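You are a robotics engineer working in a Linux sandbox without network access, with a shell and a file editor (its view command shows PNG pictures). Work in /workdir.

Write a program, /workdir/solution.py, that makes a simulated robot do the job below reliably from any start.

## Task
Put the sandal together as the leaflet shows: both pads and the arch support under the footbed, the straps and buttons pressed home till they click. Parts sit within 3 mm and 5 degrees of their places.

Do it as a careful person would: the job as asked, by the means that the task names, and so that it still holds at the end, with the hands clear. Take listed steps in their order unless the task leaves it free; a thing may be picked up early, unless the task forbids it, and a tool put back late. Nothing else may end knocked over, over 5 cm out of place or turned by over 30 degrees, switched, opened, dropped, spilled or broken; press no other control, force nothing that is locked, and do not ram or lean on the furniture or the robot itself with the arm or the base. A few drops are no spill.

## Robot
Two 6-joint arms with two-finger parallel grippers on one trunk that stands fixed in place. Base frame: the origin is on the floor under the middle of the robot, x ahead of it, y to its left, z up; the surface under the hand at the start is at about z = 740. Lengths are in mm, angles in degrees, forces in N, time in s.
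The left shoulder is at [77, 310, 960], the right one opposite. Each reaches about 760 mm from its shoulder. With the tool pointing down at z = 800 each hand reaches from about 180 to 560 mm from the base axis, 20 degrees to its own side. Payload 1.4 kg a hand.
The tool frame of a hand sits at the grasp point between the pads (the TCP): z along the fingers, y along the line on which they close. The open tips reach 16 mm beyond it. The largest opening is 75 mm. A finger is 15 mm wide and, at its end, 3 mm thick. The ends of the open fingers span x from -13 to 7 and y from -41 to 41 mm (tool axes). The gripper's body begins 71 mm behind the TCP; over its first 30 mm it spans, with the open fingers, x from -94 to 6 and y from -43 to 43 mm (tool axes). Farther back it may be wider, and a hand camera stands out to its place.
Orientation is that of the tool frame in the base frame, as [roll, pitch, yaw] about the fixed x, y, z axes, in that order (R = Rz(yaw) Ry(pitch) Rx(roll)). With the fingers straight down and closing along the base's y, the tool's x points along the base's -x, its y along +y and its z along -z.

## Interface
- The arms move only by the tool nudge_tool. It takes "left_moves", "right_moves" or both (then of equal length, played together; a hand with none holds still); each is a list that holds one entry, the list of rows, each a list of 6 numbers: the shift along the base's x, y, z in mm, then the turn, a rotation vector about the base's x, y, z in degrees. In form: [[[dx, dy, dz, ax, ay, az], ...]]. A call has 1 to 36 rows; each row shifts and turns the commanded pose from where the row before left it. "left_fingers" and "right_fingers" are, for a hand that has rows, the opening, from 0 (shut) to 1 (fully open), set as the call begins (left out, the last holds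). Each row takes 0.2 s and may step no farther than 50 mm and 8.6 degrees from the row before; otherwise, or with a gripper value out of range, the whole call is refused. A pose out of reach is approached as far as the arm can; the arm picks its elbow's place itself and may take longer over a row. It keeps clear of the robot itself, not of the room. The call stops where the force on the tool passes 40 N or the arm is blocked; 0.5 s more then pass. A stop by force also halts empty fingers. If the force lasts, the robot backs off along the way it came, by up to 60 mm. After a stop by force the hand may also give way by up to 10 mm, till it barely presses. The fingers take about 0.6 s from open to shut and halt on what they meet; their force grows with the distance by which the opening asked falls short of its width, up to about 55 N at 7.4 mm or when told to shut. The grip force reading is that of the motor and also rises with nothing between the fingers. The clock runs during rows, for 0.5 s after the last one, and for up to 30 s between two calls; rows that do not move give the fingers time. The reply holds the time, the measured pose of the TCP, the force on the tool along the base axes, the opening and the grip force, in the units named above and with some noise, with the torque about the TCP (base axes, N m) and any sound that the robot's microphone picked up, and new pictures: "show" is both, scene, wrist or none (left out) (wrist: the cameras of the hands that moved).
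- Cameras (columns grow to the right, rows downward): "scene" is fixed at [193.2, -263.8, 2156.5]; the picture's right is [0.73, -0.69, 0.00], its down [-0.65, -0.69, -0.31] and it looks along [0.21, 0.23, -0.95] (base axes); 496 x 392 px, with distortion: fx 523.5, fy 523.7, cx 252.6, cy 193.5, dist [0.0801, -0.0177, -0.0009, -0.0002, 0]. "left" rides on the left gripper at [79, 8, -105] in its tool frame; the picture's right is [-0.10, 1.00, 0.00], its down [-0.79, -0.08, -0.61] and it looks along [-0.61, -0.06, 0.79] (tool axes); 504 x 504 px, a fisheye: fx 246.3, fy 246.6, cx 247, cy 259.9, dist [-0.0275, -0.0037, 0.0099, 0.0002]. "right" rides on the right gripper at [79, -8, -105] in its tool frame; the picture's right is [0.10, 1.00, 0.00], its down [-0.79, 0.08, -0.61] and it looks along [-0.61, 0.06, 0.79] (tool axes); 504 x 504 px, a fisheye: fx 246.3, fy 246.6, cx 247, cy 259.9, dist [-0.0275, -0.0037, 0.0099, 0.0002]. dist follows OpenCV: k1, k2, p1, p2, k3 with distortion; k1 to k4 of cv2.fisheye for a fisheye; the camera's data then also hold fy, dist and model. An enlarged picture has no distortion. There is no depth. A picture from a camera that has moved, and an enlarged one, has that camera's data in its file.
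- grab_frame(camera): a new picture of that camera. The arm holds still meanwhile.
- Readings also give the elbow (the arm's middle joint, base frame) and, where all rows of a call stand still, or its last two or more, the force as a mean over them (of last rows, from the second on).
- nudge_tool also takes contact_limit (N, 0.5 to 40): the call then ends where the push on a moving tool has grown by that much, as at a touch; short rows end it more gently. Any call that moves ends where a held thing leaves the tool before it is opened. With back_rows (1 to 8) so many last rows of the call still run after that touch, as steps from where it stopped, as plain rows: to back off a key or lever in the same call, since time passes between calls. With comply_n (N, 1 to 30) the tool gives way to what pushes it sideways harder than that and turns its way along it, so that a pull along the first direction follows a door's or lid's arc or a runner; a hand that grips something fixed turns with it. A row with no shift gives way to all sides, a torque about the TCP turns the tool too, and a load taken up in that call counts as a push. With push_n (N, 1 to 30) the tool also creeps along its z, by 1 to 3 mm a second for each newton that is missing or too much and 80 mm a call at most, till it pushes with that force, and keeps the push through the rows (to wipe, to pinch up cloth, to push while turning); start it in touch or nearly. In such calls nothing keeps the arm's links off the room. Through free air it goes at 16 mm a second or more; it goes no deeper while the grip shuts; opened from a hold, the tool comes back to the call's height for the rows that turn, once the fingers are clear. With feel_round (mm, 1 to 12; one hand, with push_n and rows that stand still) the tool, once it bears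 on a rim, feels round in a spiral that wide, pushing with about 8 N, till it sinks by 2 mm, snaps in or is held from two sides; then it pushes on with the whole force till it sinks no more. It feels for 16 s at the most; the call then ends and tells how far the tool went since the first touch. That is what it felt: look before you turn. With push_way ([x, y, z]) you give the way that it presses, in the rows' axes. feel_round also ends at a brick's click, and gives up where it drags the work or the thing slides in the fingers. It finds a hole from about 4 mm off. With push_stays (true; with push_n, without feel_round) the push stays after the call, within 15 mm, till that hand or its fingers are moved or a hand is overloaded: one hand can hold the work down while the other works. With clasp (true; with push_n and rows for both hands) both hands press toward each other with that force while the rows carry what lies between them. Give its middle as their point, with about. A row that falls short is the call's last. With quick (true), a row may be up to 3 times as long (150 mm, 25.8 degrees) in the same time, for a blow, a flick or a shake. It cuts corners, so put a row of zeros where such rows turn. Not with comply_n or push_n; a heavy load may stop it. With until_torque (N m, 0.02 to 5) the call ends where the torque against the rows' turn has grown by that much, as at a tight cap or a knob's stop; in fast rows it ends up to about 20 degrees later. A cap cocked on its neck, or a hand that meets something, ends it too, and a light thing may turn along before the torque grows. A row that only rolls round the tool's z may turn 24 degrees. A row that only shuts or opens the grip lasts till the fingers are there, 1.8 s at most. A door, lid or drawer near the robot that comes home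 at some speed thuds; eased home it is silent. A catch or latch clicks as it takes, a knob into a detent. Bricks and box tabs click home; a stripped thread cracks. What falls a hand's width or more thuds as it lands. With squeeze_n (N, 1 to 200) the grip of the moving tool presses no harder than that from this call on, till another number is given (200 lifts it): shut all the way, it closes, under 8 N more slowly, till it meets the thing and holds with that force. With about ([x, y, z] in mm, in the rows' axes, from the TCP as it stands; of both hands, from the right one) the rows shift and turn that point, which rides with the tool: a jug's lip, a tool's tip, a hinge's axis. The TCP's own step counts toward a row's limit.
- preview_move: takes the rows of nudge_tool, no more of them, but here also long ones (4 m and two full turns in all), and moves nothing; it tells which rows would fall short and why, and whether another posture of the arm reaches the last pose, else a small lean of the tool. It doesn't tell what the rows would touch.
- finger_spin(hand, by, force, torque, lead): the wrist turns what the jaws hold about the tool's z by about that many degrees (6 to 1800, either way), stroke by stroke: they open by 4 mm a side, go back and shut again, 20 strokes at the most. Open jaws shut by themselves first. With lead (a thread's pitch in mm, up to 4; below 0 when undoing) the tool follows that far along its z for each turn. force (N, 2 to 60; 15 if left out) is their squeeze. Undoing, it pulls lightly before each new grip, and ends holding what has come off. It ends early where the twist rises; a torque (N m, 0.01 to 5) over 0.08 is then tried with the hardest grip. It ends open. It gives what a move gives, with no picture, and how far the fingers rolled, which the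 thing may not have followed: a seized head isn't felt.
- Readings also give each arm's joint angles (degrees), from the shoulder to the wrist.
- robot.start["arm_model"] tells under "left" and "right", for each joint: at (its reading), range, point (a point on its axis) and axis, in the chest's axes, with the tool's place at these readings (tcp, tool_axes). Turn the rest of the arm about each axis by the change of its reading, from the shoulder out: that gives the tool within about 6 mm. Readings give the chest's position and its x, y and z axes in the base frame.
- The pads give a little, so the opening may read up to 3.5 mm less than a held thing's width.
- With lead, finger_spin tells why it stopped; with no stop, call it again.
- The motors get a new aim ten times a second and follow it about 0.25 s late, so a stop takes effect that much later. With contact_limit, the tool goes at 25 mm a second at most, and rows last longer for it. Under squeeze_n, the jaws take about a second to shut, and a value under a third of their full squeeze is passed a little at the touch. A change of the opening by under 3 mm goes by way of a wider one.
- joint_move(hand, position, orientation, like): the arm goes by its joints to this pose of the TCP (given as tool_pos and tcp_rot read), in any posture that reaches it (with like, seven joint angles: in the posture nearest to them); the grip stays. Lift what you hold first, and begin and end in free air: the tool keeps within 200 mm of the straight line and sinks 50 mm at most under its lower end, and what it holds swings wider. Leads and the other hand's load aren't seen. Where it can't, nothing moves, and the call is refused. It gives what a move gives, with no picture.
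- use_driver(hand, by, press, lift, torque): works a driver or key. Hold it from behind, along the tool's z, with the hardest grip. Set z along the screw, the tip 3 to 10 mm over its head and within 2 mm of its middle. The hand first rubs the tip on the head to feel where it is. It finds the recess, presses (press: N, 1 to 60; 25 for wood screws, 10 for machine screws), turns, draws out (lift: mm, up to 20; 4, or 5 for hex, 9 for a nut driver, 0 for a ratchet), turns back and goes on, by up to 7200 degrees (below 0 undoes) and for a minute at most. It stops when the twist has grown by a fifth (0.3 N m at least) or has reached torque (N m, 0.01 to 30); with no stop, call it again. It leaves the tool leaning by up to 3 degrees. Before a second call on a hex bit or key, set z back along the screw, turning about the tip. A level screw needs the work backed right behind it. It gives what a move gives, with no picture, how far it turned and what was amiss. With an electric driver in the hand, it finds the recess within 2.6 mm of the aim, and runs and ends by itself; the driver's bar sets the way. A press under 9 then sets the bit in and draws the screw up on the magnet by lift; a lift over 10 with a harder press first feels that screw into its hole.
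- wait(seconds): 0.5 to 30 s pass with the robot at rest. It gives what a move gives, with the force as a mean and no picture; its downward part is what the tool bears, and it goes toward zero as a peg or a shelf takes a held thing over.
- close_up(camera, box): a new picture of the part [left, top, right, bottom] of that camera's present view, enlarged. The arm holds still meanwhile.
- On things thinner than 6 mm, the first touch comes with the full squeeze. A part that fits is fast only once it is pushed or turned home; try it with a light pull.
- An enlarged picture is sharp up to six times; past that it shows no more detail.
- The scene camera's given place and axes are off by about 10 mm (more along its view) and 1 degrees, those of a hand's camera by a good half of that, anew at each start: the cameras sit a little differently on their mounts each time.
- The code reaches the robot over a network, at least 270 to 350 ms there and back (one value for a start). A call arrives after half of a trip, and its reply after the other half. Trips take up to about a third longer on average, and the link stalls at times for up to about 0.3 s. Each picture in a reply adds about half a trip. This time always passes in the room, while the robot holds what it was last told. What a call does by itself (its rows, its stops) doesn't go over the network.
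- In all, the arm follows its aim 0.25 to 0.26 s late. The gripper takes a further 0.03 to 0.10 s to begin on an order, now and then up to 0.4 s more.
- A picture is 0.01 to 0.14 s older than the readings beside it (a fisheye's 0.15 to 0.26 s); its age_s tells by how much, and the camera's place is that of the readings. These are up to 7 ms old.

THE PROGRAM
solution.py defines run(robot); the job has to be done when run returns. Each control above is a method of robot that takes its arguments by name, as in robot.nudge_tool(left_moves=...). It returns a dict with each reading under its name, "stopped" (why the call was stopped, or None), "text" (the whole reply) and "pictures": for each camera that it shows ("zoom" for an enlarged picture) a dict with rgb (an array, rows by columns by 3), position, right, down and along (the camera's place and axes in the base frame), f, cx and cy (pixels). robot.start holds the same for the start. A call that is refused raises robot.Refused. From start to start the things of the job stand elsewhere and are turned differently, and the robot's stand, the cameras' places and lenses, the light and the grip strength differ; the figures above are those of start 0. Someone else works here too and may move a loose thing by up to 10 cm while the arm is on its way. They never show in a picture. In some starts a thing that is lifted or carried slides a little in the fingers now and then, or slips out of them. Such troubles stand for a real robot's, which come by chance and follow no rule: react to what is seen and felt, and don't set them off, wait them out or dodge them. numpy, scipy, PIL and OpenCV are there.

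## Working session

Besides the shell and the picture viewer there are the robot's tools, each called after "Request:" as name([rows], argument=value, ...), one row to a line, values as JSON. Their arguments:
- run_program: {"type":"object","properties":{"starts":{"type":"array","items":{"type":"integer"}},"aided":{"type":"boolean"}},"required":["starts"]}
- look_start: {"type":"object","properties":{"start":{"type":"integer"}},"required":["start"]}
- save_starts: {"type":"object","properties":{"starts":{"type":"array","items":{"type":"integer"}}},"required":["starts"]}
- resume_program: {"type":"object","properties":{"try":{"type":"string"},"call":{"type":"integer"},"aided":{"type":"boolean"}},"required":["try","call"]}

Start 0 reads:
time: 0.0
left_tool_pos: [265.7, 453.1, 1007.4]
left_tcp_rot: [179.6, -0.1, -179.6]
left_force: [0.1, 0.2, -0.3]
left_torque: [0.01, 0.0, 0.0]
left_gripper_width: 74.9
left_grasp_force: 0.1
left_joint angles: [-31.4, 4.6, 0.0, 93.6, 81.7, 90.4, -31.0]
left_elbow: [93.8, 321.1, 1224.7]
right_tool_pos: [352.1, -179.7, 958.2]
right_tcp_rot: [179.5, 0.3, -179.4]
right_force: [-0.6, -0.9, -0.4]
right_torque: [0.0, 0.01, 0.01]
right_gripper_width: 74.9
right_grasp_force: 0.1
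right_joint angles: [19.6, 18.4, 0.0, 88.1, 73.1, 89.6, 19.0]
right_elbow: [158.5, -265.7, 1213.9]
chest position: [-0.0, -0.1, 960.1]
chest axes: [[1.0, -0.0004, 0.0], [0.0004, 1.0, 0.0], [0.0, 0.0, 1.0]]
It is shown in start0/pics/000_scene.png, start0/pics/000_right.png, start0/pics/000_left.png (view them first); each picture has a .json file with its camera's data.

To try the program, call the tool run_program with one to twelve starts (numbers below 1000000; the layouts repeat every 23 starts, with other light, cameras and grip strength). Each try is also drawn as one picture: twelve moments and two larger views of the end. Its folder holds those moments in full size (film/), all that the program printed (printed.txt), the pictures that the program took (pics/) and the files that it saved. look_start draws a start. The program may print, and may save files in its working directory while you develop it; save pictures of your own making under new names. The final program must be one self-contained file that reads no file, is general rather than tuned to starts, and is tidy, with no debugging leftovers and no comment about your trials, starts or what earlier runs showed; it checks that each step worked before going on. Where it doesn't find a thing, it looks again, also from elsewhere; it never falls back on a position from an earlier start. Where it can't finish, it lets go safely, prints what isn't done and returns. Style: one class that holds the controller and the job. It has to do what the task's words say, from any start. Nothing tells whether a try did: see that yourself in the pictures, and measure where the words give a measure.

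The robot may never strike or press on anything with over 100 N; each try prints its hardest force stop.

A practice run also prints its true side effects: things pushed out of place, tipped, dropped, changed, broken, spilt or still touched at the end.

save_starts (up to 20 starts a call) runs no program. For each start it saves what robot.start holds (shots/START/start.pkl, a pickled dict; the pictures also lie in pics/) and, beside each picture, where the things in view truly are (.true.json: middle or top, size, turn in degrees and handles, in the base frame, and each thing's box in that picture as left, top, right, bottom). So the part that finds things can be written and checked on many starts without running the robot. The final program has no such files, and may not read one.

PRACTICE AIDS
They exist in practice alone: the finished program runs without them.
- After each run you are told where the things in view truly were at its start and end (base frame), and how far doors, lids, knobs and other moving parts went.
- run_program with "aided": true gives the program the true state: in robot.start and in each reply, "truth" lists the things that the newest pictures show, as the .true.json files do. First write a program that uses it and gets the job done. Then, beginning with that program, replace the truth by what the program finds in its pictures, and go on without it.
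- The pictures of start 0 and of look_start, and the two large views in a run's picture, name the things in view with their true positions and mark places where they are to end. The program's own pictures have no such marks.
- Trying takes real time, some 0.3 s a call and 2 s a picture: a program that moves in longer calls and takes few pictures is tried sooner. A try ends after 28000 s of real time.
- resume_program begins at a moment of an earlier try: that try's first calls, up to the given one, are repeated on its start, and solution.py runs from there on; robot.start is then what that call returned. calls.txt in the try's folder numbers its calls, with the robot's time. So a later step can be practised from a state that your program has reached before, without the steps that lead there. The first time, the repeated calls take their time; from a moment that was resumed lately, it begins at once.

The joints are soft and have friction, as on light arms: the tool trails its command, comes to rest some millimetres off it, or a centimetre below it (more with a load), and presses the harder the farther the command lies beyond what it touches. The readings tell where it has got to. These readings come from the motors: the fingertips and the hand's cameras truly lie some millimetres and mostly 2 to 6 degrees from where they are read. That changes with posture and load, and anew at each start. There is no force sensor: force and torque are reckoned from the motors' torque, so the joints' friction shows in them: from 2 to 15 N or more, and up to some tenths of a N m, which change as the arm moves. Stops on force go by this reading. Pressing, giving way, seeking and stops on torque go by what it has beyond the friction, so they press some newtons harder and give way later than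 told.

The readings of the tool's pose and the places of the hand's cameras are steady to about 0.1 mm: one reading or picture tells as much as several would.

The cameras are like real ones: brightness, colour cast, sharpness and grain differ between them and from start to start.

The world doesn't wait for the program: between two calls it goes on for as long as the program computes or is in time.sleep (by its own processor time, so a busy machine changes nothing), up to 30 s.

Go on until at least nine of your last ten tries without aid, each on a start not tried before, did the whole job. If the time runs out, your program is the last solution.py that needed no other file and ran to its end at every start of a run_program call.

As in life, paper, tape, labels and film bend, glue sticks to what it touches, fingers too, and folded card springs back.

```bash
cd /workdir; ls -laR . | head -50; cat start0/pics/*.json; nproc; free -g; python3 -V; pip list 2>/dev/null
```

```text
.:
total 16
drwxr-xr-x  4 agent agent 4096 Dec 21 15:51 .
drwxr-xr-x 22 root  root  4096 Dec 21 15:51 ..
drwxr-xr-x  2 agent agent 4096 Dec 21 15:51 pics
drwxr-xr-x  3 agent agent 4096 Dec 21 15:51 start0

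./pics:
total 8
drwxr-xr-x 2 agent agent 4096 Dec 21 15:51 .
drwxr-xr-x 4 agent agent 4096 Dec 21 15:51 ..

./start0:
total 12
drwxr-xr-x 3 agent agent 4096 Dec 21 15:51 .
drwxr-xr-x 4 agent agent 4096 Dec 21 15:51 ..
drwxr-xr-x 2 agent agent 4096 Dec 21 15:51 pics

./start0/pics:
total 888
drwxr-xr-x 2 agent agent   4096 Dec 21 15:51 .
drwxr-xr-x 3 agent agent   4096 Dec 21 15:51 ..
-rw-r--r-- 1 agent agent    274 Jan  1  1970 000_left.json
-rw-r--r-- 1 agent agent 303207 Jan  1  1970 000_left.png
-rw-r--r-- 1 agent agent    273 Jan  1  1970 000_right.json
-rw-r--r-- 1 agent agent 304512 Jan  1  1970 000_right.png
-rw-r--r-- 1 agent agent    277 Jan  1  1970 000_scene.json
-rw-r--r-- 1 agent agent 271048 Jan  1  1970 000_scene.png
{"position": [186.6, 458.4, 1112.3], "right": [0.0901, 0.9959, 0.0073], "down": [0.7881, -0.0758, 0.6109], "along": [0.6089, -0.0493, -0.7917], "f": 246.3, "cx": 247.0, "cy": 259.9, "fy": 246.6, "dist": [-0.0275, -0.0037, 0.0099, 0.0002], "model": "fisheye", "age_s": 0.223}{"position": [271.8, -189.3, 1062.1], "right": [-0.107, 0.9942, 0.0086], "down": [0.7826, 0.0789, 0.6176], "along": [0.6133, 0.0729, -0.7865], "f": 246.3, "cx": 247.0, "cy": 259.9, "fy": 246.6, "dist": [-0.0275, -0.0037, 0.0099, 0.0002], "model": "fisheye", "age_s": 0.192}{"position": [193.2, -263.8, 2156.5], "right": [0.7254, -0.6883, 0.0], "down": [-0.6541, -0.6893, -0.3115], "along": [0.2144, 0.2259, -0.9503], "f": 523.5, "cx": 252.6, "cy": 193.5, "fy": 523.7, "dist": [0.0801, -0.0177, -0.0009, -0.0002, 0], "model": "radial", "age_s": 0.049}2
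               total        used        free      shared  buff/cache   available
Mem:               3           0           3           0           0           3
Swap:              0           0           0
Python 3.13.15
```

View /workdir/start0/pics/000_scene.png

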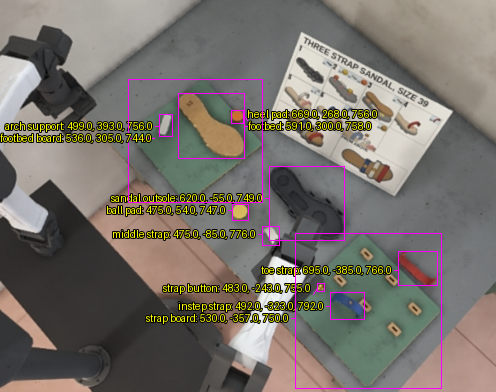

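View /workdir/start0/pics/000_right.png

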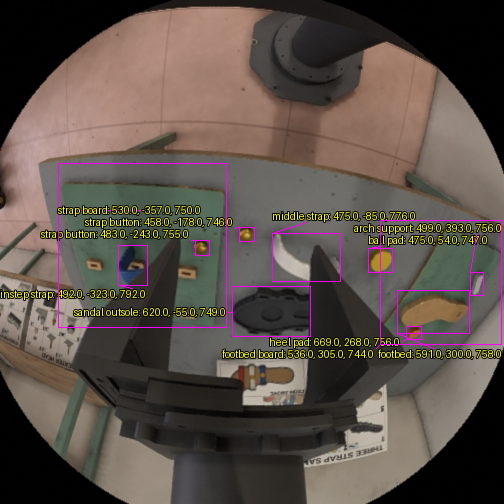

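View /workdir/start0/pics/000_left.png

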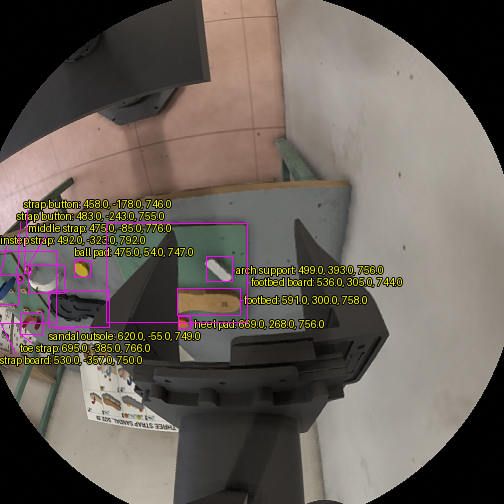

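Request:
save_starts(starts=[0,1,2,3,4,5,6,7,8,9,10,11,12,13,14,15,16,17,18,19])

```text
shots/0: start.pkl, pics/000_scene.true.json, pics/000_right.true.json, pics/000_left.true.json
shots/1: start.pkl, pics/000_scene.true.json, pics/000_right.true.json, pics/000_left.true.json
shots/2: start.pkl, pics/000_scene.true.json, pics/000_right.true.json, pics/000_left.true.json
shots/3: start.pkl, pics/000_scene.true.json, pics/000_right.true.json, pics/000_left.true.json
shots/4: start.pkl, pics/000_scene.true.json, pics/000_right.true.json, pics/000_left.true.json
shots/5: start.pkl, pics/000_scene.true.json, pics/000_right.true.json, pics/000_left.true.json
shots/6: start.pkl, pics/000_scene.true.json, pics/000_right.true.json, pics/000_left.true.json
shots/7: start.pkl, pics/000_scene.true.json, pics/000_right.true.json, pics/000_left.true.json
shots/8: start.pkl, pics/000_scene.true.json, pics/000_right.true.json, pics/000_left.true.json
shots/9: start.pkl, pics/000_scene.true.json, pics/000_right.true.json, pics/000_left.true.json
shots/10: start.pkl, pics/000_scene.true.json, pics/000_right.true.json, pics/000_left.true.json
shots/11: start.pkl, pics/000_scene.true.json, pics/000_right.true.json, pics/000_left.true.json
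shots/12: start.pkl, pics/000_scene.true.json, pics/000_right.true.json, pics/000_left.true.json
shots/13: start.pkl, pics/000_scene.true.json, pics/000_right.true.json, pics/000_left.true.json
shots/14: start.pkl, pics/000_scene.true.json, pics/000_right.true.json, pics/000_left.true.json
shots/15: start.pkl, pics/000_scene.true.json, pics/000_right.true.json, pics/000_left.true.json
shots/16: start.pkl, pics/000_scene.true.json, pics/000_right.true.json, pics/000_left.true.json
shots/17: start.pkl, pics/000_scene.true.json, pics/000_right.true.json, pics/000_left.true.json
shots/18: start.pkl, pics/000_scene.true.json, pics/000_right.true.json, pics/000_left.true.json
shots/19: start.pkl, pics/000_scene.true.json, pics/000_right.true.json, pics/000_left.true.json
```

Request:
look_start(start=1)

```text
time: 0.0
left_tool_pos: [275.1, 5.4, 959.0]
left_tcp_rot: [-180.0, 0.6, 179.5]
left_force: [-0.5, 1.2, 0.2]
left_torque: [-0.02, -0.01, -0.01]
left_gripper_width: 74.9
left_grasp_force: 0.1
left_joint angles: [48.9, 26.7, 0.0, 76.1, 76.8, 90.5, 48.4]
left_elbow: [154.0, 194.1, 1196.3]
right_tool_pos: [279.5, -279.4, 993.3]
right_tcp_rot: [179.5, 0.3, -179.5]
right_force: [-0.6, -0.3, 0.3]
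right_torque: [-0.01, -0.01, 0.0]
right_gripper_width: 75.0
right_grasp_force: 0.1
right_joint angles: [4.3, -2.0, 0.0, 103.5, 78.2, 89.5, 3.8]
right_elbow: [67.0, -296.3, 1223.2]
chest position: [0.0, -0.1, 960.1]
chest axes: [[1.0, 0.0, 0.0], [0.0, 1.0, 0.0], [0.0, 0.0, 1.0]]
pictures: runs/002_start1/pics/000_scene.png, runs/002_start1/pics/000_right.png, runs/002_start1/pics/000_left.png
```

```bash
cd /workdir; ls -R shots/0 runs; python3 -c "
import json,pickle
for c in ['scene','right','left']:
    print(c); d=json.load(open(f'shots/0/pics/000_{c}.true.json'))
    print(json.dumps(d)[:5000])
s=pickle.load(open('shots/0/start.pkl','rb'))
for k,v in s.items():
    if k!='pictures': print(k,':',v)
for k,v in s['pictures'].items(): print(k,{a:(b if a!='rgb' else b.shape) for a,b in v.items()})
"; python3 -c "
import numpy,scipy,cv2,PIL; print(numpy.__version__,scipy.__version__,cv2.__version__,PIL.__version__)"; python3 -c "import matplotlib"; python3 -c "import sklearn";python3 -c "import torch"; which gcc g++ cc
```

```text
runs:
002_start1

runs/002_start1:
pics

runs/002_start1/pics:
000_left.json
000_left.png
000_right.json
000_right.png
000_scene.json
000_scene.png

shots/0:
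pics
start.pkl

shots/0/pics:
000_left.json
000_left.png
000_left.true.json
000_right.json
000_right.png
000_right.true.json
000_scene.json
000_scene.png
000_scene.true.json
scene
{"time_s": 0.0, "things": [{"name": "sandal outsole", "centre": [620.0, -55.0, 749.0], "size": [263.0, 117.0, 19.0], "yaw": -93.0, "tilt": 0, "foot_top_z": [740.0, 759.0], "box": [269, 166, 344, 240]}, {"name": "heel pad", "centre": [669.0, 268.0, 756.0], "size": [34.0, 34.0, 14.0], "yaw": -96.0, "tilt": 0, "foot_top_z": [749.0, 763.0], "box": [231, 110, 243, 123]}, {"name": "ball pad", "centre": [475.0, 54.0, 747.0], "size": [42.0, 42.0, 14.0], "yaw": -180.0, "tilt": 0, "foot_top_z": [740.0, 754.0], "box": [232, 204, 248, 220]}, {"name": "arch support", "centre": [499.0, 393.0, 756.0], "size": [66.0, 22.0, 14.0], "yaw": -149.0, "tilt": 0, "foot_top_z": [749.0, 763.0], "box": [159, 114, 172, 136]}, {"name": "footbed", "centre": [591.0, 300.0, 758.0], "size": [252.0, 92.0, 18.0], "yaw": -93.0, "tilt": 0, "foot_top_z": [749.0, 767.0], "box": [178, 93, 244, 158]}, {"name": "instep strap", "centre": [492.0, -323.0, 792.0], "size": [22.0, 81.0, 86.0], "yaw": -166.0, "tilt": 0, "foot_top_z": [749.0, 835.0], "box": [330, 292, 364, 319]}, {"name": "middle strap", "centre": [475.0, -85.0, 776.0], "size": [22.0, 107.0, 72.0], "yaw": 164.0, "tilt": 0, "foot_top_z": [740.0, 812.0], "box": [262, 226, 279, 245]}, {"name": "toe strap", "centre": [695.0, -385.0, 766.0], "size": [22.0, 105.0, 53.0], "yaw": -178.0, "tilt": 179, "foot_top_z": [739.0, 794.0], "box": [398, 251, 437, 285]}, {"name": "strap button", "centre": [483.0, -243.0, 755.0], "size": [20.0, 20.0, 12.0], "yaw": 9.0, "tilt": 0, "foot_top_z": [749.0, 761.0], "box": [317, 283, 324, 291]}, {"name": "strap button", "centre": [458.0, -178.0, 746.0],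 "size": [20.0, 20.0, 12.0], "yaw": -131.0, "tilt": 0, "foot_top_z": [740.0, 752.0]}, {"name": "strap board", "centre": [530.0, -357.0, 750.0], "size": [280.0, 280.0, 20.0], "yaw": -92.0, "tilt": 0, "foot_top_z": [740.0, 760.0], "box": [295, 233, 441, 388]}, {"name": "footbed board", "centre": [536.0, 305.0, 744.0], "size": [280.0, 280.0, 9.0], "yaw": -95.0, "tilt": 0, "foot_top_z": [740.0, 749.0], "box": [128, 79, 262, 202]}]}
right
{"time_s": 0.0, "things": [{"name": "sandal outsole", "centre": [620.0, -55.0, 749.0], "size": [263.0, 117.0, 19.0], "yaw": -93.0, "tilt": 0, "foot_top_z": [740.0, 759.0], "box": [232, 286, 310, 336]}, {"name": "heel pad", "centre": [669.0, 268.0, 756.0], "size": [34.0, 34.0, 14.0], "yaw": -96.0, "tilt": 0, "foot_top_z": [749.0, 763.0], "box": [406, 326, 421, 339]}, {"name": "ball pad", "centre": [475.0, 54.0, 747.0], "size": [42.0, 42.0, 14.0], "yaw": -180.0, "tilt": 0, "foot_top_z": [740.0, 754.0], "box": [368, 248, 392, 272]}, {"name": "arch support", "centre": [499.0, 393.0, 756.0], "size": [66.0, 22.0, 14.0], "yaw": -149.0, "tilt": 0, "foot_top_z": [749.0, 763.0], "box": [470, 272, 483, 295]}, {"name": "footbed", "centre": [591.0, 300.0, 758.0], "size": [252.0, 92.0, 18.0], "yaw": -93.0, "tilt": 0, "foot_top_z": [749.0, 767.0], "box": [397, 290, 469, 333]}, {"name": "instep strap", "centre": [492.0, -323.0, 792.0], "size": [22.0, 81.0, 86.0], "yaw": -166.0, "tilt": 0, "foot_top_z": [749.0, 835.0], "box": [118, 245, 147, 285]}, {"name": "middle strap", "centre": [475.0, -85.0, 776.0], "size": [22.0, 107.0, 72.0], "yaw": 164.0, "tilt": 0, "foot_top_z": [740.0, 812.0], "box": [272, 233, 340, 281]}, {"name": "toe strap", "centre": [695.0, -385.0, 766.0], "size": [22.0, 105.0, 53.0], "yaw": -178.0, "tilt": 179, "foot_top_z": [739.0, 794.0]},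 {"name": "strap button", "centre": [483.0, -243.0, 755.0], "size": [20.0, 20.0, 12.0], "yaw": 9.0, "tilt": 0, "foot_top_z": [749.0, 761.0], "box": [195, 240, 209, 255]}, {"name": "strap button", "centre": [458.0, -178.0, 746.0], "size": [20.0, 20.0, 12.0], "yaw": -131.0, "tilt": 0, "foot_top_z": [740.0, 752.0], "box": [239, 227, 254, 241]}, {"name": "strap board", "centre": [530.0, -357.0, 750.0], "size": [280.0, 280.0, 20.0], "yaw": -92.0, "tilt": 0, "foot_top_z": [740.0, 760.0], "box": [58, 163, 226, 327]}, {"name": "footbed board", "centre": [536.0, 305.0, 744.0], "size": [280.0, 280.0, 9.0], "yaw": -95.0, "tilt": 0, "foot_top_z": [740.0, 749.0], "box": [380, 220, 501, 344]}]}
left
{"time_s": 0.0, "things": [{"name": "sandal outsole", "centre": [620.0, -55.0, 749.0], "size": [263.0, 117.0, 19.0], "yaw": -93.0, "tilt": 0, "foot_top_z": [740.0, 759.0], "box": [49, 291, 109, 327]}, {"name": "heel pad", "centre": [669.0, 268.0, 756.0], "size": [34.0, 34.0, 14.0], "yaw": -96.0, "tilt": 0, "foot_top_z": [749.0, 763.0], "box": [178, 316, 190, 329]}, {"name": "ball pad", "centre": [475.0, 54.0, 747.0], "size": [42.0, 42.0, 14.0], "yaw": -180.0, "tilt": 0, "foot_top_z": [740.0, 754.0], "box": [74, 260, 90, 277]}, {"name": "arch support", "centre": [499.0, 393.0, 756.0], "size": [66.0, 22.0, 14.0], "yaw": -149.0, "tilt": 0, "foot_top_z": [749.0, 763.0], "box": [206, 256, 232, 281]}, {"name": "footbed", "centre": [591.0, 300.0, 758.0], "size": [252.0, 92.0, 18.0], "yaw": -93.0, "tilt": 0, "foot_top_z": [749.0, 767.0], "box": [177, 288, 240, 315]}, {"name": "instep strap", "centre": [492.0, -323.0, 792.0], "size": [22.0, 81.0, 86.0], "yaw": -166.0, "tilt": 0, "foot_top_z": [749.0, 835.0], "box": [-6, 275, 18, 304]}, {"name": "middle strap", "centre": [475.0, -85.0, 776.0], "size":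 [22.0, 107.0, 72.0], "yaw": 164.0, "tilt": 0, "foot_top_z": [740.0, 812.0], "box": [28, 265, 64, 293]}, {"name": "toe strap", "centre": [695.0, -385.0, 766.0], "size": [22.0, 105.0, 53.0], "yaw": -178.0, "tilt": 179, "foot_top_z": [739.0, 794.0], "box": [20, 313, 42, 334]}, {"name": "strap button", "centre": [483.0, -243.0, 755.0], "size": [20.0, 20.0, 12.0], "yaw": 9.0, "tilt": 0, "foot_top_z": [749.0, 761.0], "box": [17, 275, 23, 282]}, {"name": "strap button", "centre": [458.0, -178.0, 746.0], "size": [20.0, 20.0, 12.0], "yaw": -131.0, "tilt": 0, "foot_top_z": [740.0, 752.0], "box": [24, 265, 31, 273]}, {"name": "strap board", "centre": [530.0, -357.0, 750.0], "size": [280.0, 280.0, 20.0], "yaw": -92.0, "tilt": 0, "foot_top_z": [740.0, 760.0], "box": [-24, 251, 56, 323]}, {"name": "footbed board", "centre": [536.0, 305.0, 744.0], "size": [280.0, 280.0, 9.0], "yaw": -95.0, "tilt": 0, "foot_top_z": [740.0, 749.0], "box": [106, 223, 247, 322]}]}
stopped : None
text : time: 0.0
left_tool_pos: [265.7, 453.1, 1007.4]
left_tcp_rot: [179.6, -0.1, -179.6]
left_force: [0.1, 0.2, -0.3]
left_torque: [0.01, 0.0, 0.0]
left_gripper_width: 74.9
left_grasp_force: 0.1
left_joint angles: [-31.4, 4.6, 0.0, 93.6, 81.7, 90.4, -31.0]
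left_elbow: [93.8, 321.1, 1224.7]
right_tool_pos: [352.1, -179.7, 958.2]
right_tcp_rot: [179.5, 0.3, -179.4]
right_force: [-0.6, -0.9, -0.4]
right_torque: [0.0, 0.01, 0.01]
right_gripper_width: 74.9
right_grasp_force: 0.1
right_joint angles: [19.6, 18.4, 0.0, 88.1, 73.1, 89.6, 19.0]
right_elbow: [158.5, -265.7, 1213.9]
chest position: [-0.0, -0.1, 960.1]
chest axes: [[1.0, -0.0004, 0.0], [0.0004, 1.0, 0.0], [0.0, 0.0, 1.0]]
time : 0.0
left_tool_pos : [265.7, 453.1, 1007.4]
left_tcp_rot : [179.6, -0.1, -179.6]
left_force : [0.1, 0.2, -0.3]
left_torque : [0.01, 0.0, 0.0]
left_gripper_width : 74.9
left_grasp_force : 0.1
left_joint angles : [-31.4, 4.6, 0.0, 93.6, 81.7, 90.4, -31.0]
left_elbow : [93.8, 321.1, 1224.7]
right_tool_pos : [352.1, -179.7, 958.2]
right_tcp_rot : [179.5, 0.3, -179.4]
right_force : [-0.6, -0.9, -0.4]
right_torque : [0.0, 0.01, 0.01]
right_gripper_width : 74.9
right_grasp_force : 0.1
right_joint angles : [19.6, 18.4, 0.0, 88.1, 73.1, 89.6, 19.0]
right_elbow : [158.5, -265.7, 1213.9]
chest position : [-0.0, -0.1, 960.1]
chest axes : [[1.0, -0.0004, 0.0], [0.0004, 1.0, 0.0], [0.0, 0.0, 1.0]]
arm_model : {'left': {'at': [-31.4, 4.65, 0.0, 93.55, 81.67, 90.41, -30.96], 'range': [[-148.0, 173.0], [-88.0, 118.0], [0.0, 0.0], [2.0, 175.0], [-88.0, 88.0], [2.0, 178.0], [-118.0, 118.0]], 'point': [[60.0, 300.0, -40.9], [77.1, 310.4, 0.0], [77.1, 310.4, 0.0], [95.3, 321.5, 263.1], [309.6, 452.3, 287.6], [343.5, 473.0, 213.7], [309.7, 452.7, 178.3]], 'axis': [[0.0, 0.0, -1.0], [-0.5209, 0.8536, 0.0], [0.0, 0.0, 0.0], [-0.5209, 0.8536, 0.0], [-0.5209, 0.8536, 0.0], [0.8536, 0.5209, 0.0023], [0.0018, -0.0074, 1.0]], 'slides': [False, False, False, False, False, False, False], 'tcp': [265.5, 453.3, 47.4], 'tool_axes': [[-1.0, -0.0077, 0.0017], [-0.0076, 0.9999, 0.0074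], [-0.0018, 0.0074, -1.0]]}, 'right': {'at': [19.58, 18.37, 0.0, 88.11, 73.06, 89.6, 19.0], 'range': [[-148.0, 173.0], [-88.0, 118.0], [0.0, 0.0], [2.0, 175.0], [-88.0, 88.0], [2.0, 178.0], [-118.0, 118.0]], 'point': [[60.0, -300.0, -40.9], [78.8, -293.3, 0.0], [78.8, -293.3, 0.0], [157.2, -265.4, 250.5], [394.6, -181.0, 238.6], [432.4, -167.6, 164.9], [395.4, -180.5, 129.3]], 'axis': [[0.0, 0.0, 1.0], [-0.3351, 0.9422, 0.0], [0.0, 0.0, 0.0], [-0.3351, 0.9422, 0.0], [-0.3351, 0.9422, 0.0], [-0.9422, -0.3351, -0.0081], [0.0053, 0.0092, -0.9999]], 'slides': [False, False, False, False, False, False, False], 'tcp': [352.1, -179.7, -1.9], 'tool_axes': [[-0.9999, -0.0101, -0.0054], [-0.0101, 0.9999, 0.0092], [0.0053, 0.0092, -0.9999]]}}
scene {'position': array([ 193.2, -263.8, 2156.5]), 'right': array([ 0.7254, -0.6883,  0.    ]), 'down': array([-0.6541, -0.6893, -0.3115]), 'along': array([ 0.2144,  0.2259, -0.9503]), 'f': 523.5, 'cx': 252.6, 'cy': 193.5, 'fy': 523.7, 'dist': array([ 0.0801, -0.0177, -0.0009, -0.0002,  0.    ]), 'model': 'radial', 'age_s': 0.049, 'rgb': (392, 496, 3)}
right {'position': array([ 271.8, -189.3, 1062.1]), 'right': array([-0.107 ,  0.9942,  0.0086]), 'down': array([0.7826, 0.0789, 0.6176]), 'along': array([ 0.6133,  0.0729, -0.7865]), 'f': 246.3, 'cx': 247.0, 'cy': 259.9, 'fy': 246.6, 'dist': array([-0.0275, -0.0037,  0.0099,  0.0002]), 'model': 'fisheye', 'age_s': 0.192, 'rgb': (504, 504, 3)}
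left {'position': array([ 186.6,  458.4, 1112.3]), 'right': array([0.0901, 0.9959, 0.0073]), 'down': array([ 0.7881, -0.0758,  0.6109]), 'along': array([ 0.6089, -0.0493, -0.7917]), 'f': 246.3, 'cx': 247.0, 'cy': 259.9, 'fy': 246.6, 'dist': array([-0.0275, -0.0037,  0.0099,  0.0002]), 'model': 'fisheye', 'age_s': 0.223, 'rgb': (504, 504, 3)}
2.3.5 1.16.1 4.12.0 12.3.0Traceback (most recent call last):
  File "<string>", line 1, in <module>
    import matplotlib
ModuleNotFoundError: No module named 'matplotlib'
Traceback (most recent call last):
  File "<string>", line 1, in <module>
    import sklearn
ModuleNotFoundError: No module named 'sklearn'
Traceback (most recent call last):
  File "<string>", line 1, in <module>
    import torch
ModuleNotFoundError: No module named 'torch'
which: no gcc in (/usr/local/sbin:/usr/local/bin:/usr/sbin:/usr/bin:/sbin:/bin)
which: no g++ in (/usr/local/sbin:/usr/local/bin:/usr/sbin:/usr/bin:/sbin:/bin)
which: no cc in (/usr/local/sbin:/usr/local/bin:/usr/sbin:/usr/bin:/sbin:/bin)
```

View /workdir/runs/002_start1/pics/000_scene.png

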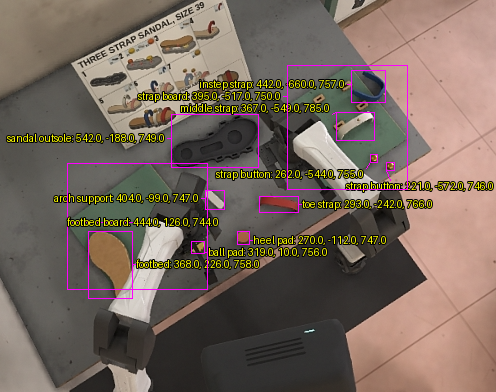

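Request:
save_starts(starts=[20,21,22,23,24,25,26,27,28,29,30,31,32,33,34,35,36,37,38,39])

```text
shots/20: start.pkl, pics/000_scene.true.json, pics/000_right.true.json, pics/000_left.true.json
shots/21: start.pkl, pics/000_scene.true.json, pics/000_right.true.json, pics/000_left.true.json
shots/22: start.pkl, pics/000_scene.true.json, pics/000_right.true.json, pics/000_left.true.json
shots/23: start.pkl, pics/000_scene.true.json, pics/000_right.true.json, pics/000_left.true.json
shots/24: start.pkl, pics/000_scene.true.json, pics/000_right.true.json, pics/000_left.true.json
shots/25: start.pkl, pics/000_scene.true.json, pics/000_right.true.json, pics/000_left.true.json
shots/26: start.pkl, pics/000_scene.true.json, pics/000_right.true.json, pics/000_left.true.json
shots/27: start.pkl, pics/000_scene.true.json, pics/000_right.true.json, pics/000_left.true.json
shots/28: start.pkl, pics/000_scene.true.json, pics/000_right.true.json, pics/000_left.true.json
shots/29: start.pkl, pics/000_scene.true.json, pics/000_right.true.json, pics/000_left.true.json
shots/30: start.pkl, pics/000_scene.true.json, pics/000_right.true.json, pics/000_left.true.json
shots/31: start.pkl, pics/000_scene.true.json, pics/000_right.true.json, pics/000_left.true.json
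shots/32: start.pkl, pics/000_scene.true.json, pics/000_right.true.json, pics/000_left.true.json
shots/33: start.pkl, pics/000_scene.true.json, pics/000_right.true.json, pics/000_left.true.json
shots/34: start.pkl, pics/000_scene.true.json, pics/000_right.true.json, pics/000_left.true.json
shots/35: start.pkl, pics/000_scene.true.json, pics/000_right.true.json, pics/000_left.true.json
shots/36: start.pkl, pics/000_scene.true.json, pics/000_right.true.json, pics/000_left.true.json
shots/37: start.pkl, pics/000_scene.true.json, pics/000_right.true.json, pics/000_left.true.json
shots/38: start.pkl, pics/000_scene.true.json, pics/000_right.true.json, pics/000_left.true.json
shots/39: start.pkl, pics/000_scene.true.json, pics/000_right.true.json, pics/000_left.true.json
```

```bash
cd /workdir; cat > tab.py <<'E'
import json,pickle,sys
for s in map(int,sys.argv[1:]):
    T={}
    for c in ['scene','right','left']:
        for t in json.load(open(f'shots/{s}/pics/000_{c}.true.json'))['things']:
            T[(t['name'],tuple(t['centre']))]=t
    st=pickle.load(open(f'shots/{s}/start.pkl','rb'))
    print('== start',s,st['left_tool_pos'],st['right_tool_pos'],st['pictures']['scene']['position'])
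    for k,t in T.items():
        print('  ',t['name'][:12].ljust(12),[int(v) for v in t['centre']],[int(v) for v in t['size']],int(t['yaw']),t['tilt'],[int(v) for v in t['foot_top_z']],{a:b for a,b in t.items() if a not in ('name','centre','size','yaw','tilt','foot_top_z','box')} or '')
E
python3 tab.py 1 2 3 4 5 6 7
```

```text
== start 1 [275.1, 5.4, 959.0] [279.5, -279.4, 993.3] [  47.6  -10.4 2192. ]
   sandal outso [542, -188, 749] [263, 117, 19] -102 0 [740, 759] 
   heel pad     [270, -112, 747] [34, 34, 14] -152 0 [740, 754] 
   ball pad     [319, 10, 756] [42, 42, 14] -40 0 [749, 763] 
   arch support [404, -99, 747] [66, 22, 14] 15 0 [740, 754] 
   footbed      [368, 226, 758] [252, 92, 18] -5 0 [749, 767] 
   instep strap [442, -660, 757] [22, 81, 86] 118 90 [740, 774] 
   middle strap [367, -549, 785] [22, 107, 72] -2 0 [749, 821] 
   toe strap    [293, -242, 766] [22, 105, 53] 137 0 [740, 793] 
   strap button [262, -544, 755] [20, 20, 12] 29 0 [749, 761] 
   strap button [221, -572, 746] [20, 20, 12] -179 0 [740, 752] 
   footbed boar [444, 126, 744] [280, 280, 9] -84 0 [740, 749] 
   strap board  [395, -517, 750] [280, 280, 20] -88 0 [740, 760] 
== start 2 [271.0, 30.7, 959.4] [310.6, -247.3, 980.5] [ 228.2   16.4 1807.2]
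   sandal outso [596, -181, 749] [263, 117, 19] 89 0 [740, 759] 
   heel pad     [328, 105, 747] [34, 34, 14] -107 0 [740, 754] 
   ball pad     [418, -162, 747] [42, 42, 14] 119 0 [740, 754] 
   arch support [486, 276, 753] [66, 22, 14] 92 10 [740, 765] 
   footbed      [530, 96, 758] [252, 92, 18] 162 0 [749, 767] 
   instep strap [344, -347, 783] [22, 81, 86] -101 0 [740, 826] 
   middle strap [331, -243, 776] [22, 107, 72] -8 0 [740, 812] 
   toe strap    [683, -422, 766] [22, 105, 53] 136 0 [740, 793] 
   strap button [400, -241, 746] [20, 20, 12] 159 0 [740, 752] 
   strap button [521, -355, 746] [20, 20, 12] 3 0 [740, 752] 
   footbed boar [529, 118, 744] [280, 280, 9] -87 0 [740, 749] 
   strap board  [497, -535, 750] [280, 280, 20] -93 0 [740, 760] 
== start 3 [303.8, 142.6, 958.8] [258.6, -464.3, 957.6] [  59.5 -105.3 2202.9]
   sandal outso [468, -36, 749] [263, 117, 19] -175 0 [740, 759] 
   heel pad     [273, 120, 747] [34, 34, 14] -140 0 [740, 754] 
   ball pad     [611, 107, 747] [42, 42, 14] -146 0 [740, 754] 
   arch support [375, 74, 756] [66, 22, 14] -24 0 [749, 763] 
   footbed      [368, 449, 749] [252, 92, 18] -50 0 [740, 758] 
   instep strap [423, -382, 792] [22, 81, 86] 76 0 [749, 835] 
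   middle strap [446, -203, 776] [22, 107, 72] -95 0 [740, 812] 
   toe strap    [577, -379, 771] [22, 105, 53] -123 5 [740, 802] 
   strap button [315, -305, 755] [20, 20, 12] 99 0 [749, 761] 
   strap button [438, -455, 755] [20, 20, 12] 124 0 [749, 761] 
   footbed boar [438, 208, 744] [280, 280, 9] -90 0 [740, 749] 
   strap board  [436, -410, 750] [280, 280, 20] -88 0 [740, 760] 
== start 4 [293.4, 404.1, 960.2] [279.7, -181.8, 1010.8] [  31.8  -93.  2180.1]
   sandal outso [463, -162, 749] [263, 117, 19] -12 0 [740, 759] 
   heel pad     [429, 2, 747] [34, 34, 14] 74 0 [740, 754] 
   ball pad     [390, 355, 754] [42, 42, 14] 42 22 [736, 771] 
   arch support [318, 111, 756] [66, 22, 14] 96 0 [749, 763] 
   footbed      [499, 234, 758] [252, 92, 18] -86 0 [749, 767] 
   instep strap [258, -226, 783] [22, 81, 86] -147 0 [740, 826] 
   middle strap [310, -381, 760] [22, 107, 72] -30 90 [749, 771] 
   toe strap    [523, -492, 771] [22, 105, 53] -17 5 [740, 802] 
   strap button [291, -544, 755] [20, 20, 12] 178 0 [749, 761] 
   strap button [424, -487, 755] [20, 20, 12] -58 0 [749, 761] 
   footbed boar [388, 208, 744] [280, 280, 9] -90 0 [740, 749] 
   strap board  [388, -412, 750] [280, 280, 20] -90 0 [740, 760] 
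== start 5 [299.2, 390.7, 955.1] [316.5, -237.2, 993.6] [ 232.6 -360.  1869.5]
   sandal outso [398, -45, 749] [263, 117, 19] -32 0 [740, 759] 
   heel pad     [646, -94, 747] [34, 34, 14] 1 0 [740, 754] 
   ball pad     [253, 158, 747] [42, 42, 14] 99 0 [740, 754] 
   arch support [365, 240, 756] [66, 22, 14] -12 0 [749, 763] 
   footbed      [547, 228, 758] [252, 92, 18] -136 0 [749, 767] 
   instep strap [615, -265, 783] [22, 81, 86] 21 0 [740, 826] 
   middle strap [368, -490, 785] [22, 107, 72] 114 0 [749, 821] 
   toe strap    [393, -271, 771] [22, 105, 53] -32 5 [740, 802] 
   strap button [393, -564, 746] [20, 20, 12] 2 0 [740, 752] 
   strap button [374, -405, 755] [20, 20, 12] 175 0 [749, 761] 
   footbed boar [453, 258, 744] [280, 280, 9] -92 0 [740, 749] 
   strap board  [438, -412, 750] [280, 280, 20] -90 0 [740, 760] 
== start 6 [281.4, 181.6, 1013.7] [275.2, -434.6, 956.0] [ 120.9 -184.  1870.3]
   sandal outso [451, 15, 749] [263, 117, 19] 2 0 [740, 759] 
   heel pad     [464, 212, 754] [34, 34, 14] -36 28 [736, 771] 
   ball pad     [374, 242, 756] [42, 42, 14] -12 0 [749, 763] 
   arch support [544, 235, 747] [66, 22, 14] -101 0 [740, 754] 
   footbed      [503, 426, 758] [252, 92, 18] -179 0 [749, 767] 
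   instep strap [600, -452, 751] [22, 81, 86] 90 90 [740, 762] 
   middle strap [518, -143, 780] [22, 107, 72] -74 5 [740, 821] 
   toe strap    [387, -408, 771] [22, 105, 53] 99 5 [740, 802] 
   strap button [260, -248, 755] [20, 20, 12] 180 0 [749, 761] 
   strap button [327, -103, 746] [20, 20, 12] -134 0 [740, 752] 
   strap board  [388, -262, 750] [280, 280, 20] -90 0 [740, 760] 
   footbed boar [388, 358, 744] [280, 280, 9] -90 0 [740, 749] 
== start 7 [326.6, 79.1, 958.8] [361.9, -242.2, 958.9] [-195.1 -719.9 1443.1]
   sandal outso [561, -154, 749] [263, 117, 19] 94 0 [740, 759] 
   heel pad     [332, 355, 747] [34, 34, 14] -49 0 [740, 754] 
   ball pad     [438, 377, 747] [42, 42, 14] -169 0 [740, 754] 
   arch support [371, 250, 756] [66, 22, 14] 93 0 [749, 763] 
   footbed      [474, 144, 758] [252, 92, 18] -82 0 [749, 767] 
   instep strap [357, -394, 792] [22, 81, 86] 128 0 [749, 835] 
   middle strap [402, -223, 751] [22, 107, 72] -78 90 [740, 762] 
   toe strap    [388, -593, 771] [22, 105, 53] -38 5 [740, 802] 
   strap button [566, -503, 755] [20, 20, 12] 155 0 [749, 761] 
   strap button [575, -599, 755] [20, 20, 12] 49 0 [749, 761] 
   footbed boar [438, 158, 744] [280, 280, 9] -90 0 [740, 749] 
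   strap board  [438, -466, 750] [280, 280, 20] -89 0 [740, 760] 
   sandal leafl [797, -254, 873] [420, 193, 265] -104 0 [740, 1005] 
```

```bash
cd /workdir; python3 -c "
import cv2,numpy as np
ims=[cv2.resize(cv2.imread(f'shots/{s}/pics/000_scene.png'),(496,392)) for s in range(12)]
cv2.imwrite('pics/m0.png',np.vstack([np.hstack(ims[i*4:i*4+4]) for i in range(3)]))
"
cat > solution.py <<'E'
def run(robot):
    r=robot.close_up(camera='scene',box=[270,25,440,195])
    print(r['text'])
    r=robot.close_up(camera='scene',box=[295,30,378,113])
    r=robot.close_up(camera='scene',box=[355,55,438,138])
    r=robot.close_up(camera='scene',box=[275,70,358,153])
    r=robot.close_up(camera='scene',box=[330,115,413,198])
    r=robot.close_up(camera='scene',box=[265,160,350,245])
    r=robot.close_up(camera='right',box=[225,265,315,355])
    print(r['text'])
    print({k:v for k,v in r['pictures']['zoom'].items() if k!='rgb'})
    r=robot.close_up(camera='right',box=[260,215,350,305])
    r=robot.close_up(camera='right',box=[80,215,170,305])
    r=robot.close_up(camera='right',box=[180,200,270,290])
    r=robot.close_up(camera='left',box=[165,245,255,335])
E
```

```text
(no output)
```

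Request:
run_program(starts=[0], aided=true)

```text
start 0: the program ran to its end; ended at 6 s after 11 calls; force stops 0; side effects: none; picture: runs/004_start0/film.png
truly, at the start (base frame, mm): sandal outsole middle [620.0, -55.0, 749.0], turned -93.0 degrees; heel pad middle [669.0, 268.0, 756.0], turned -96.0 degrees; ball pad middle [475.0, 54.0, 747.0], turned -180.0 degrees; arch support middle [499.0, 393.0, 756.0], turned -149.0 degrees; footbed middle [591.0, 300.0, 758.0], turned -93.0 degrees; instep strap middle [492.0, -323.0, 792.0], turned -166.0 degrees; middle strap middle [475.0, -85.0, 776.0], turned 164.0 degrees; toe strap middle [695.0, -385.0, 766.0], turned -178.0 degrees; strap button middle [483.0, -243.0, 755.0], turned 9.0 degrees; strap button middle [458.0, -178.0, 746.0], turned -131.0 degrees; strap board middle [530.0, -357.0, 750.0], turned -92.0 degrees; footbed board middle [536.0, 305.0, 744.0], turned -95.0 degrees
truly, at the end (base frame, mm): sandal outsole middle [620.0, -55.0, 749.0], turned -93.0 degrees; heel pad middle [669.0, 268.0, 756.0], turned -96.0 degrees; ball pad middle [475.0, 54.0, 747.0], turned -180.0 degrees; arch support middle [499.0, 393.0, 756.0], turned -149.0 degrees; footbed middle [591.0, 300.0, 758.0], turned -93.0 degrees; instep strap middle [492.0, -323.0, 792.0], turned -166.0 degrees; middle strap middle [475.0, -85.0, 776.0], turned 164.0 degrees; toe strap middle [695.0, -385.0, 766.0], turned -178.0 degrees; strap button middle [483.0, -243.0, 755.0], turned 9.0 degrees; strap button middle [458.0, -178.0, 746.0], turned -131.0 degrees; strap board middle [530.0, -357.0, 750.0], turned -92.0 degrees; footbed board middle [536.0, 305.0, 744.0], turned -95.0 degrees
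2.30 times; it has an f, cx and cy of its own
5.11 times; it has an f, cx and cy of its own
{'position': array([ 271.9, -189.2, 1062.1]), 'right': array([-0.1076,  0.9941,  0.0089]), 'down': array([0.7824, 0.0792, 0.6177]), 'along': array([ 0.6134,  0.0734, -0.7864]), 'f': 1259.4, 'cx': 121.9, 'cy': -26.1, 'age_s': 0.182}
```

```bash
cd /workdir; ls -R runs/004_start0; cat runs/004_start0/calls.txt; python3 -c "
import cv2,glob
for f in sorted(glob.glob('runs/004_start0/pics/*.png')): print(f,cv2.imread(f).shape)"
```

```text
runs/004_start0:
calls.txt
film
film.png
pics
printed.txt
solution.py

runs/004_start0/film:
00_0s.png
01_0s.png
02_0s.png
03_5s.png
04_5s.png
05_5s.png
06_5s.png
07_5s.png
08_5s.png
09_6s.png
10_6s.png
11_6s.png

runs/004_start0/pics:
000_left.json
000_left.png
000_right.json
000_right.png
000_scene.json
000_scene.png
001_zoom.json
001_zoom.png
002_zoom.json
002_zoom.png
003_zoom.json
003_zoom.png
004_zoom.json
004_zoom.png
005_zoom.json
005_zoom.png
006_zoom.json
006_zoom.png
007_zoom.json
007_zoom.png
008_zoom.json
008_zoom.png
009_zoom.json
009_zoom.png
010_zoom.json
010_zoom.png
012_zoom.json
012_zoom.png
1 0.2 s close_up
2 0.8 s close_up
3 1.4 s close_up
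4 1.9 s close_up
5 2.4 s close_up
6 3.0 s close_up
7 3.5 s close_up
8 4.0 s close_up
9 4.6 s close_up
10 5.2 s close_up
11 5.7 s close_up
runs/004_start0/pics/000_left.png (504, 504, 3)
runs/004_start0/pics/000_right.png (504, 504, 3)
runs/004_start0/pics/000_scene.png (392, 496, 3)
runs/004_start0/pics/001_zoom.png (388, 496, 3)
runs/004_start0/pics/002_zoom.png (388, 496, 3)
runs/004_start0/pics/003_zoom.png (388, 496, 3)
runs/004_start0/pics/004_zoom.png (388, 496, 3)
runs/004_start0/pics/005_zoom.png (388, 496, 3)
runs/004_start0/pics/006_zoom.png (388, 496, 3)
runs/004_start0/pics/007_zoom.png (504, 504, 3)
runs/004_start0/pics/008_zoom.png (504, 504, 3)
runs/004_start0/pics/009_zoom.png (504, 504, 3)
runs/004_start0/pics/010_zoom.png (504, 504, 3)
runs/004_start0/pics/012_zoom.png (504, 504, 3)
```

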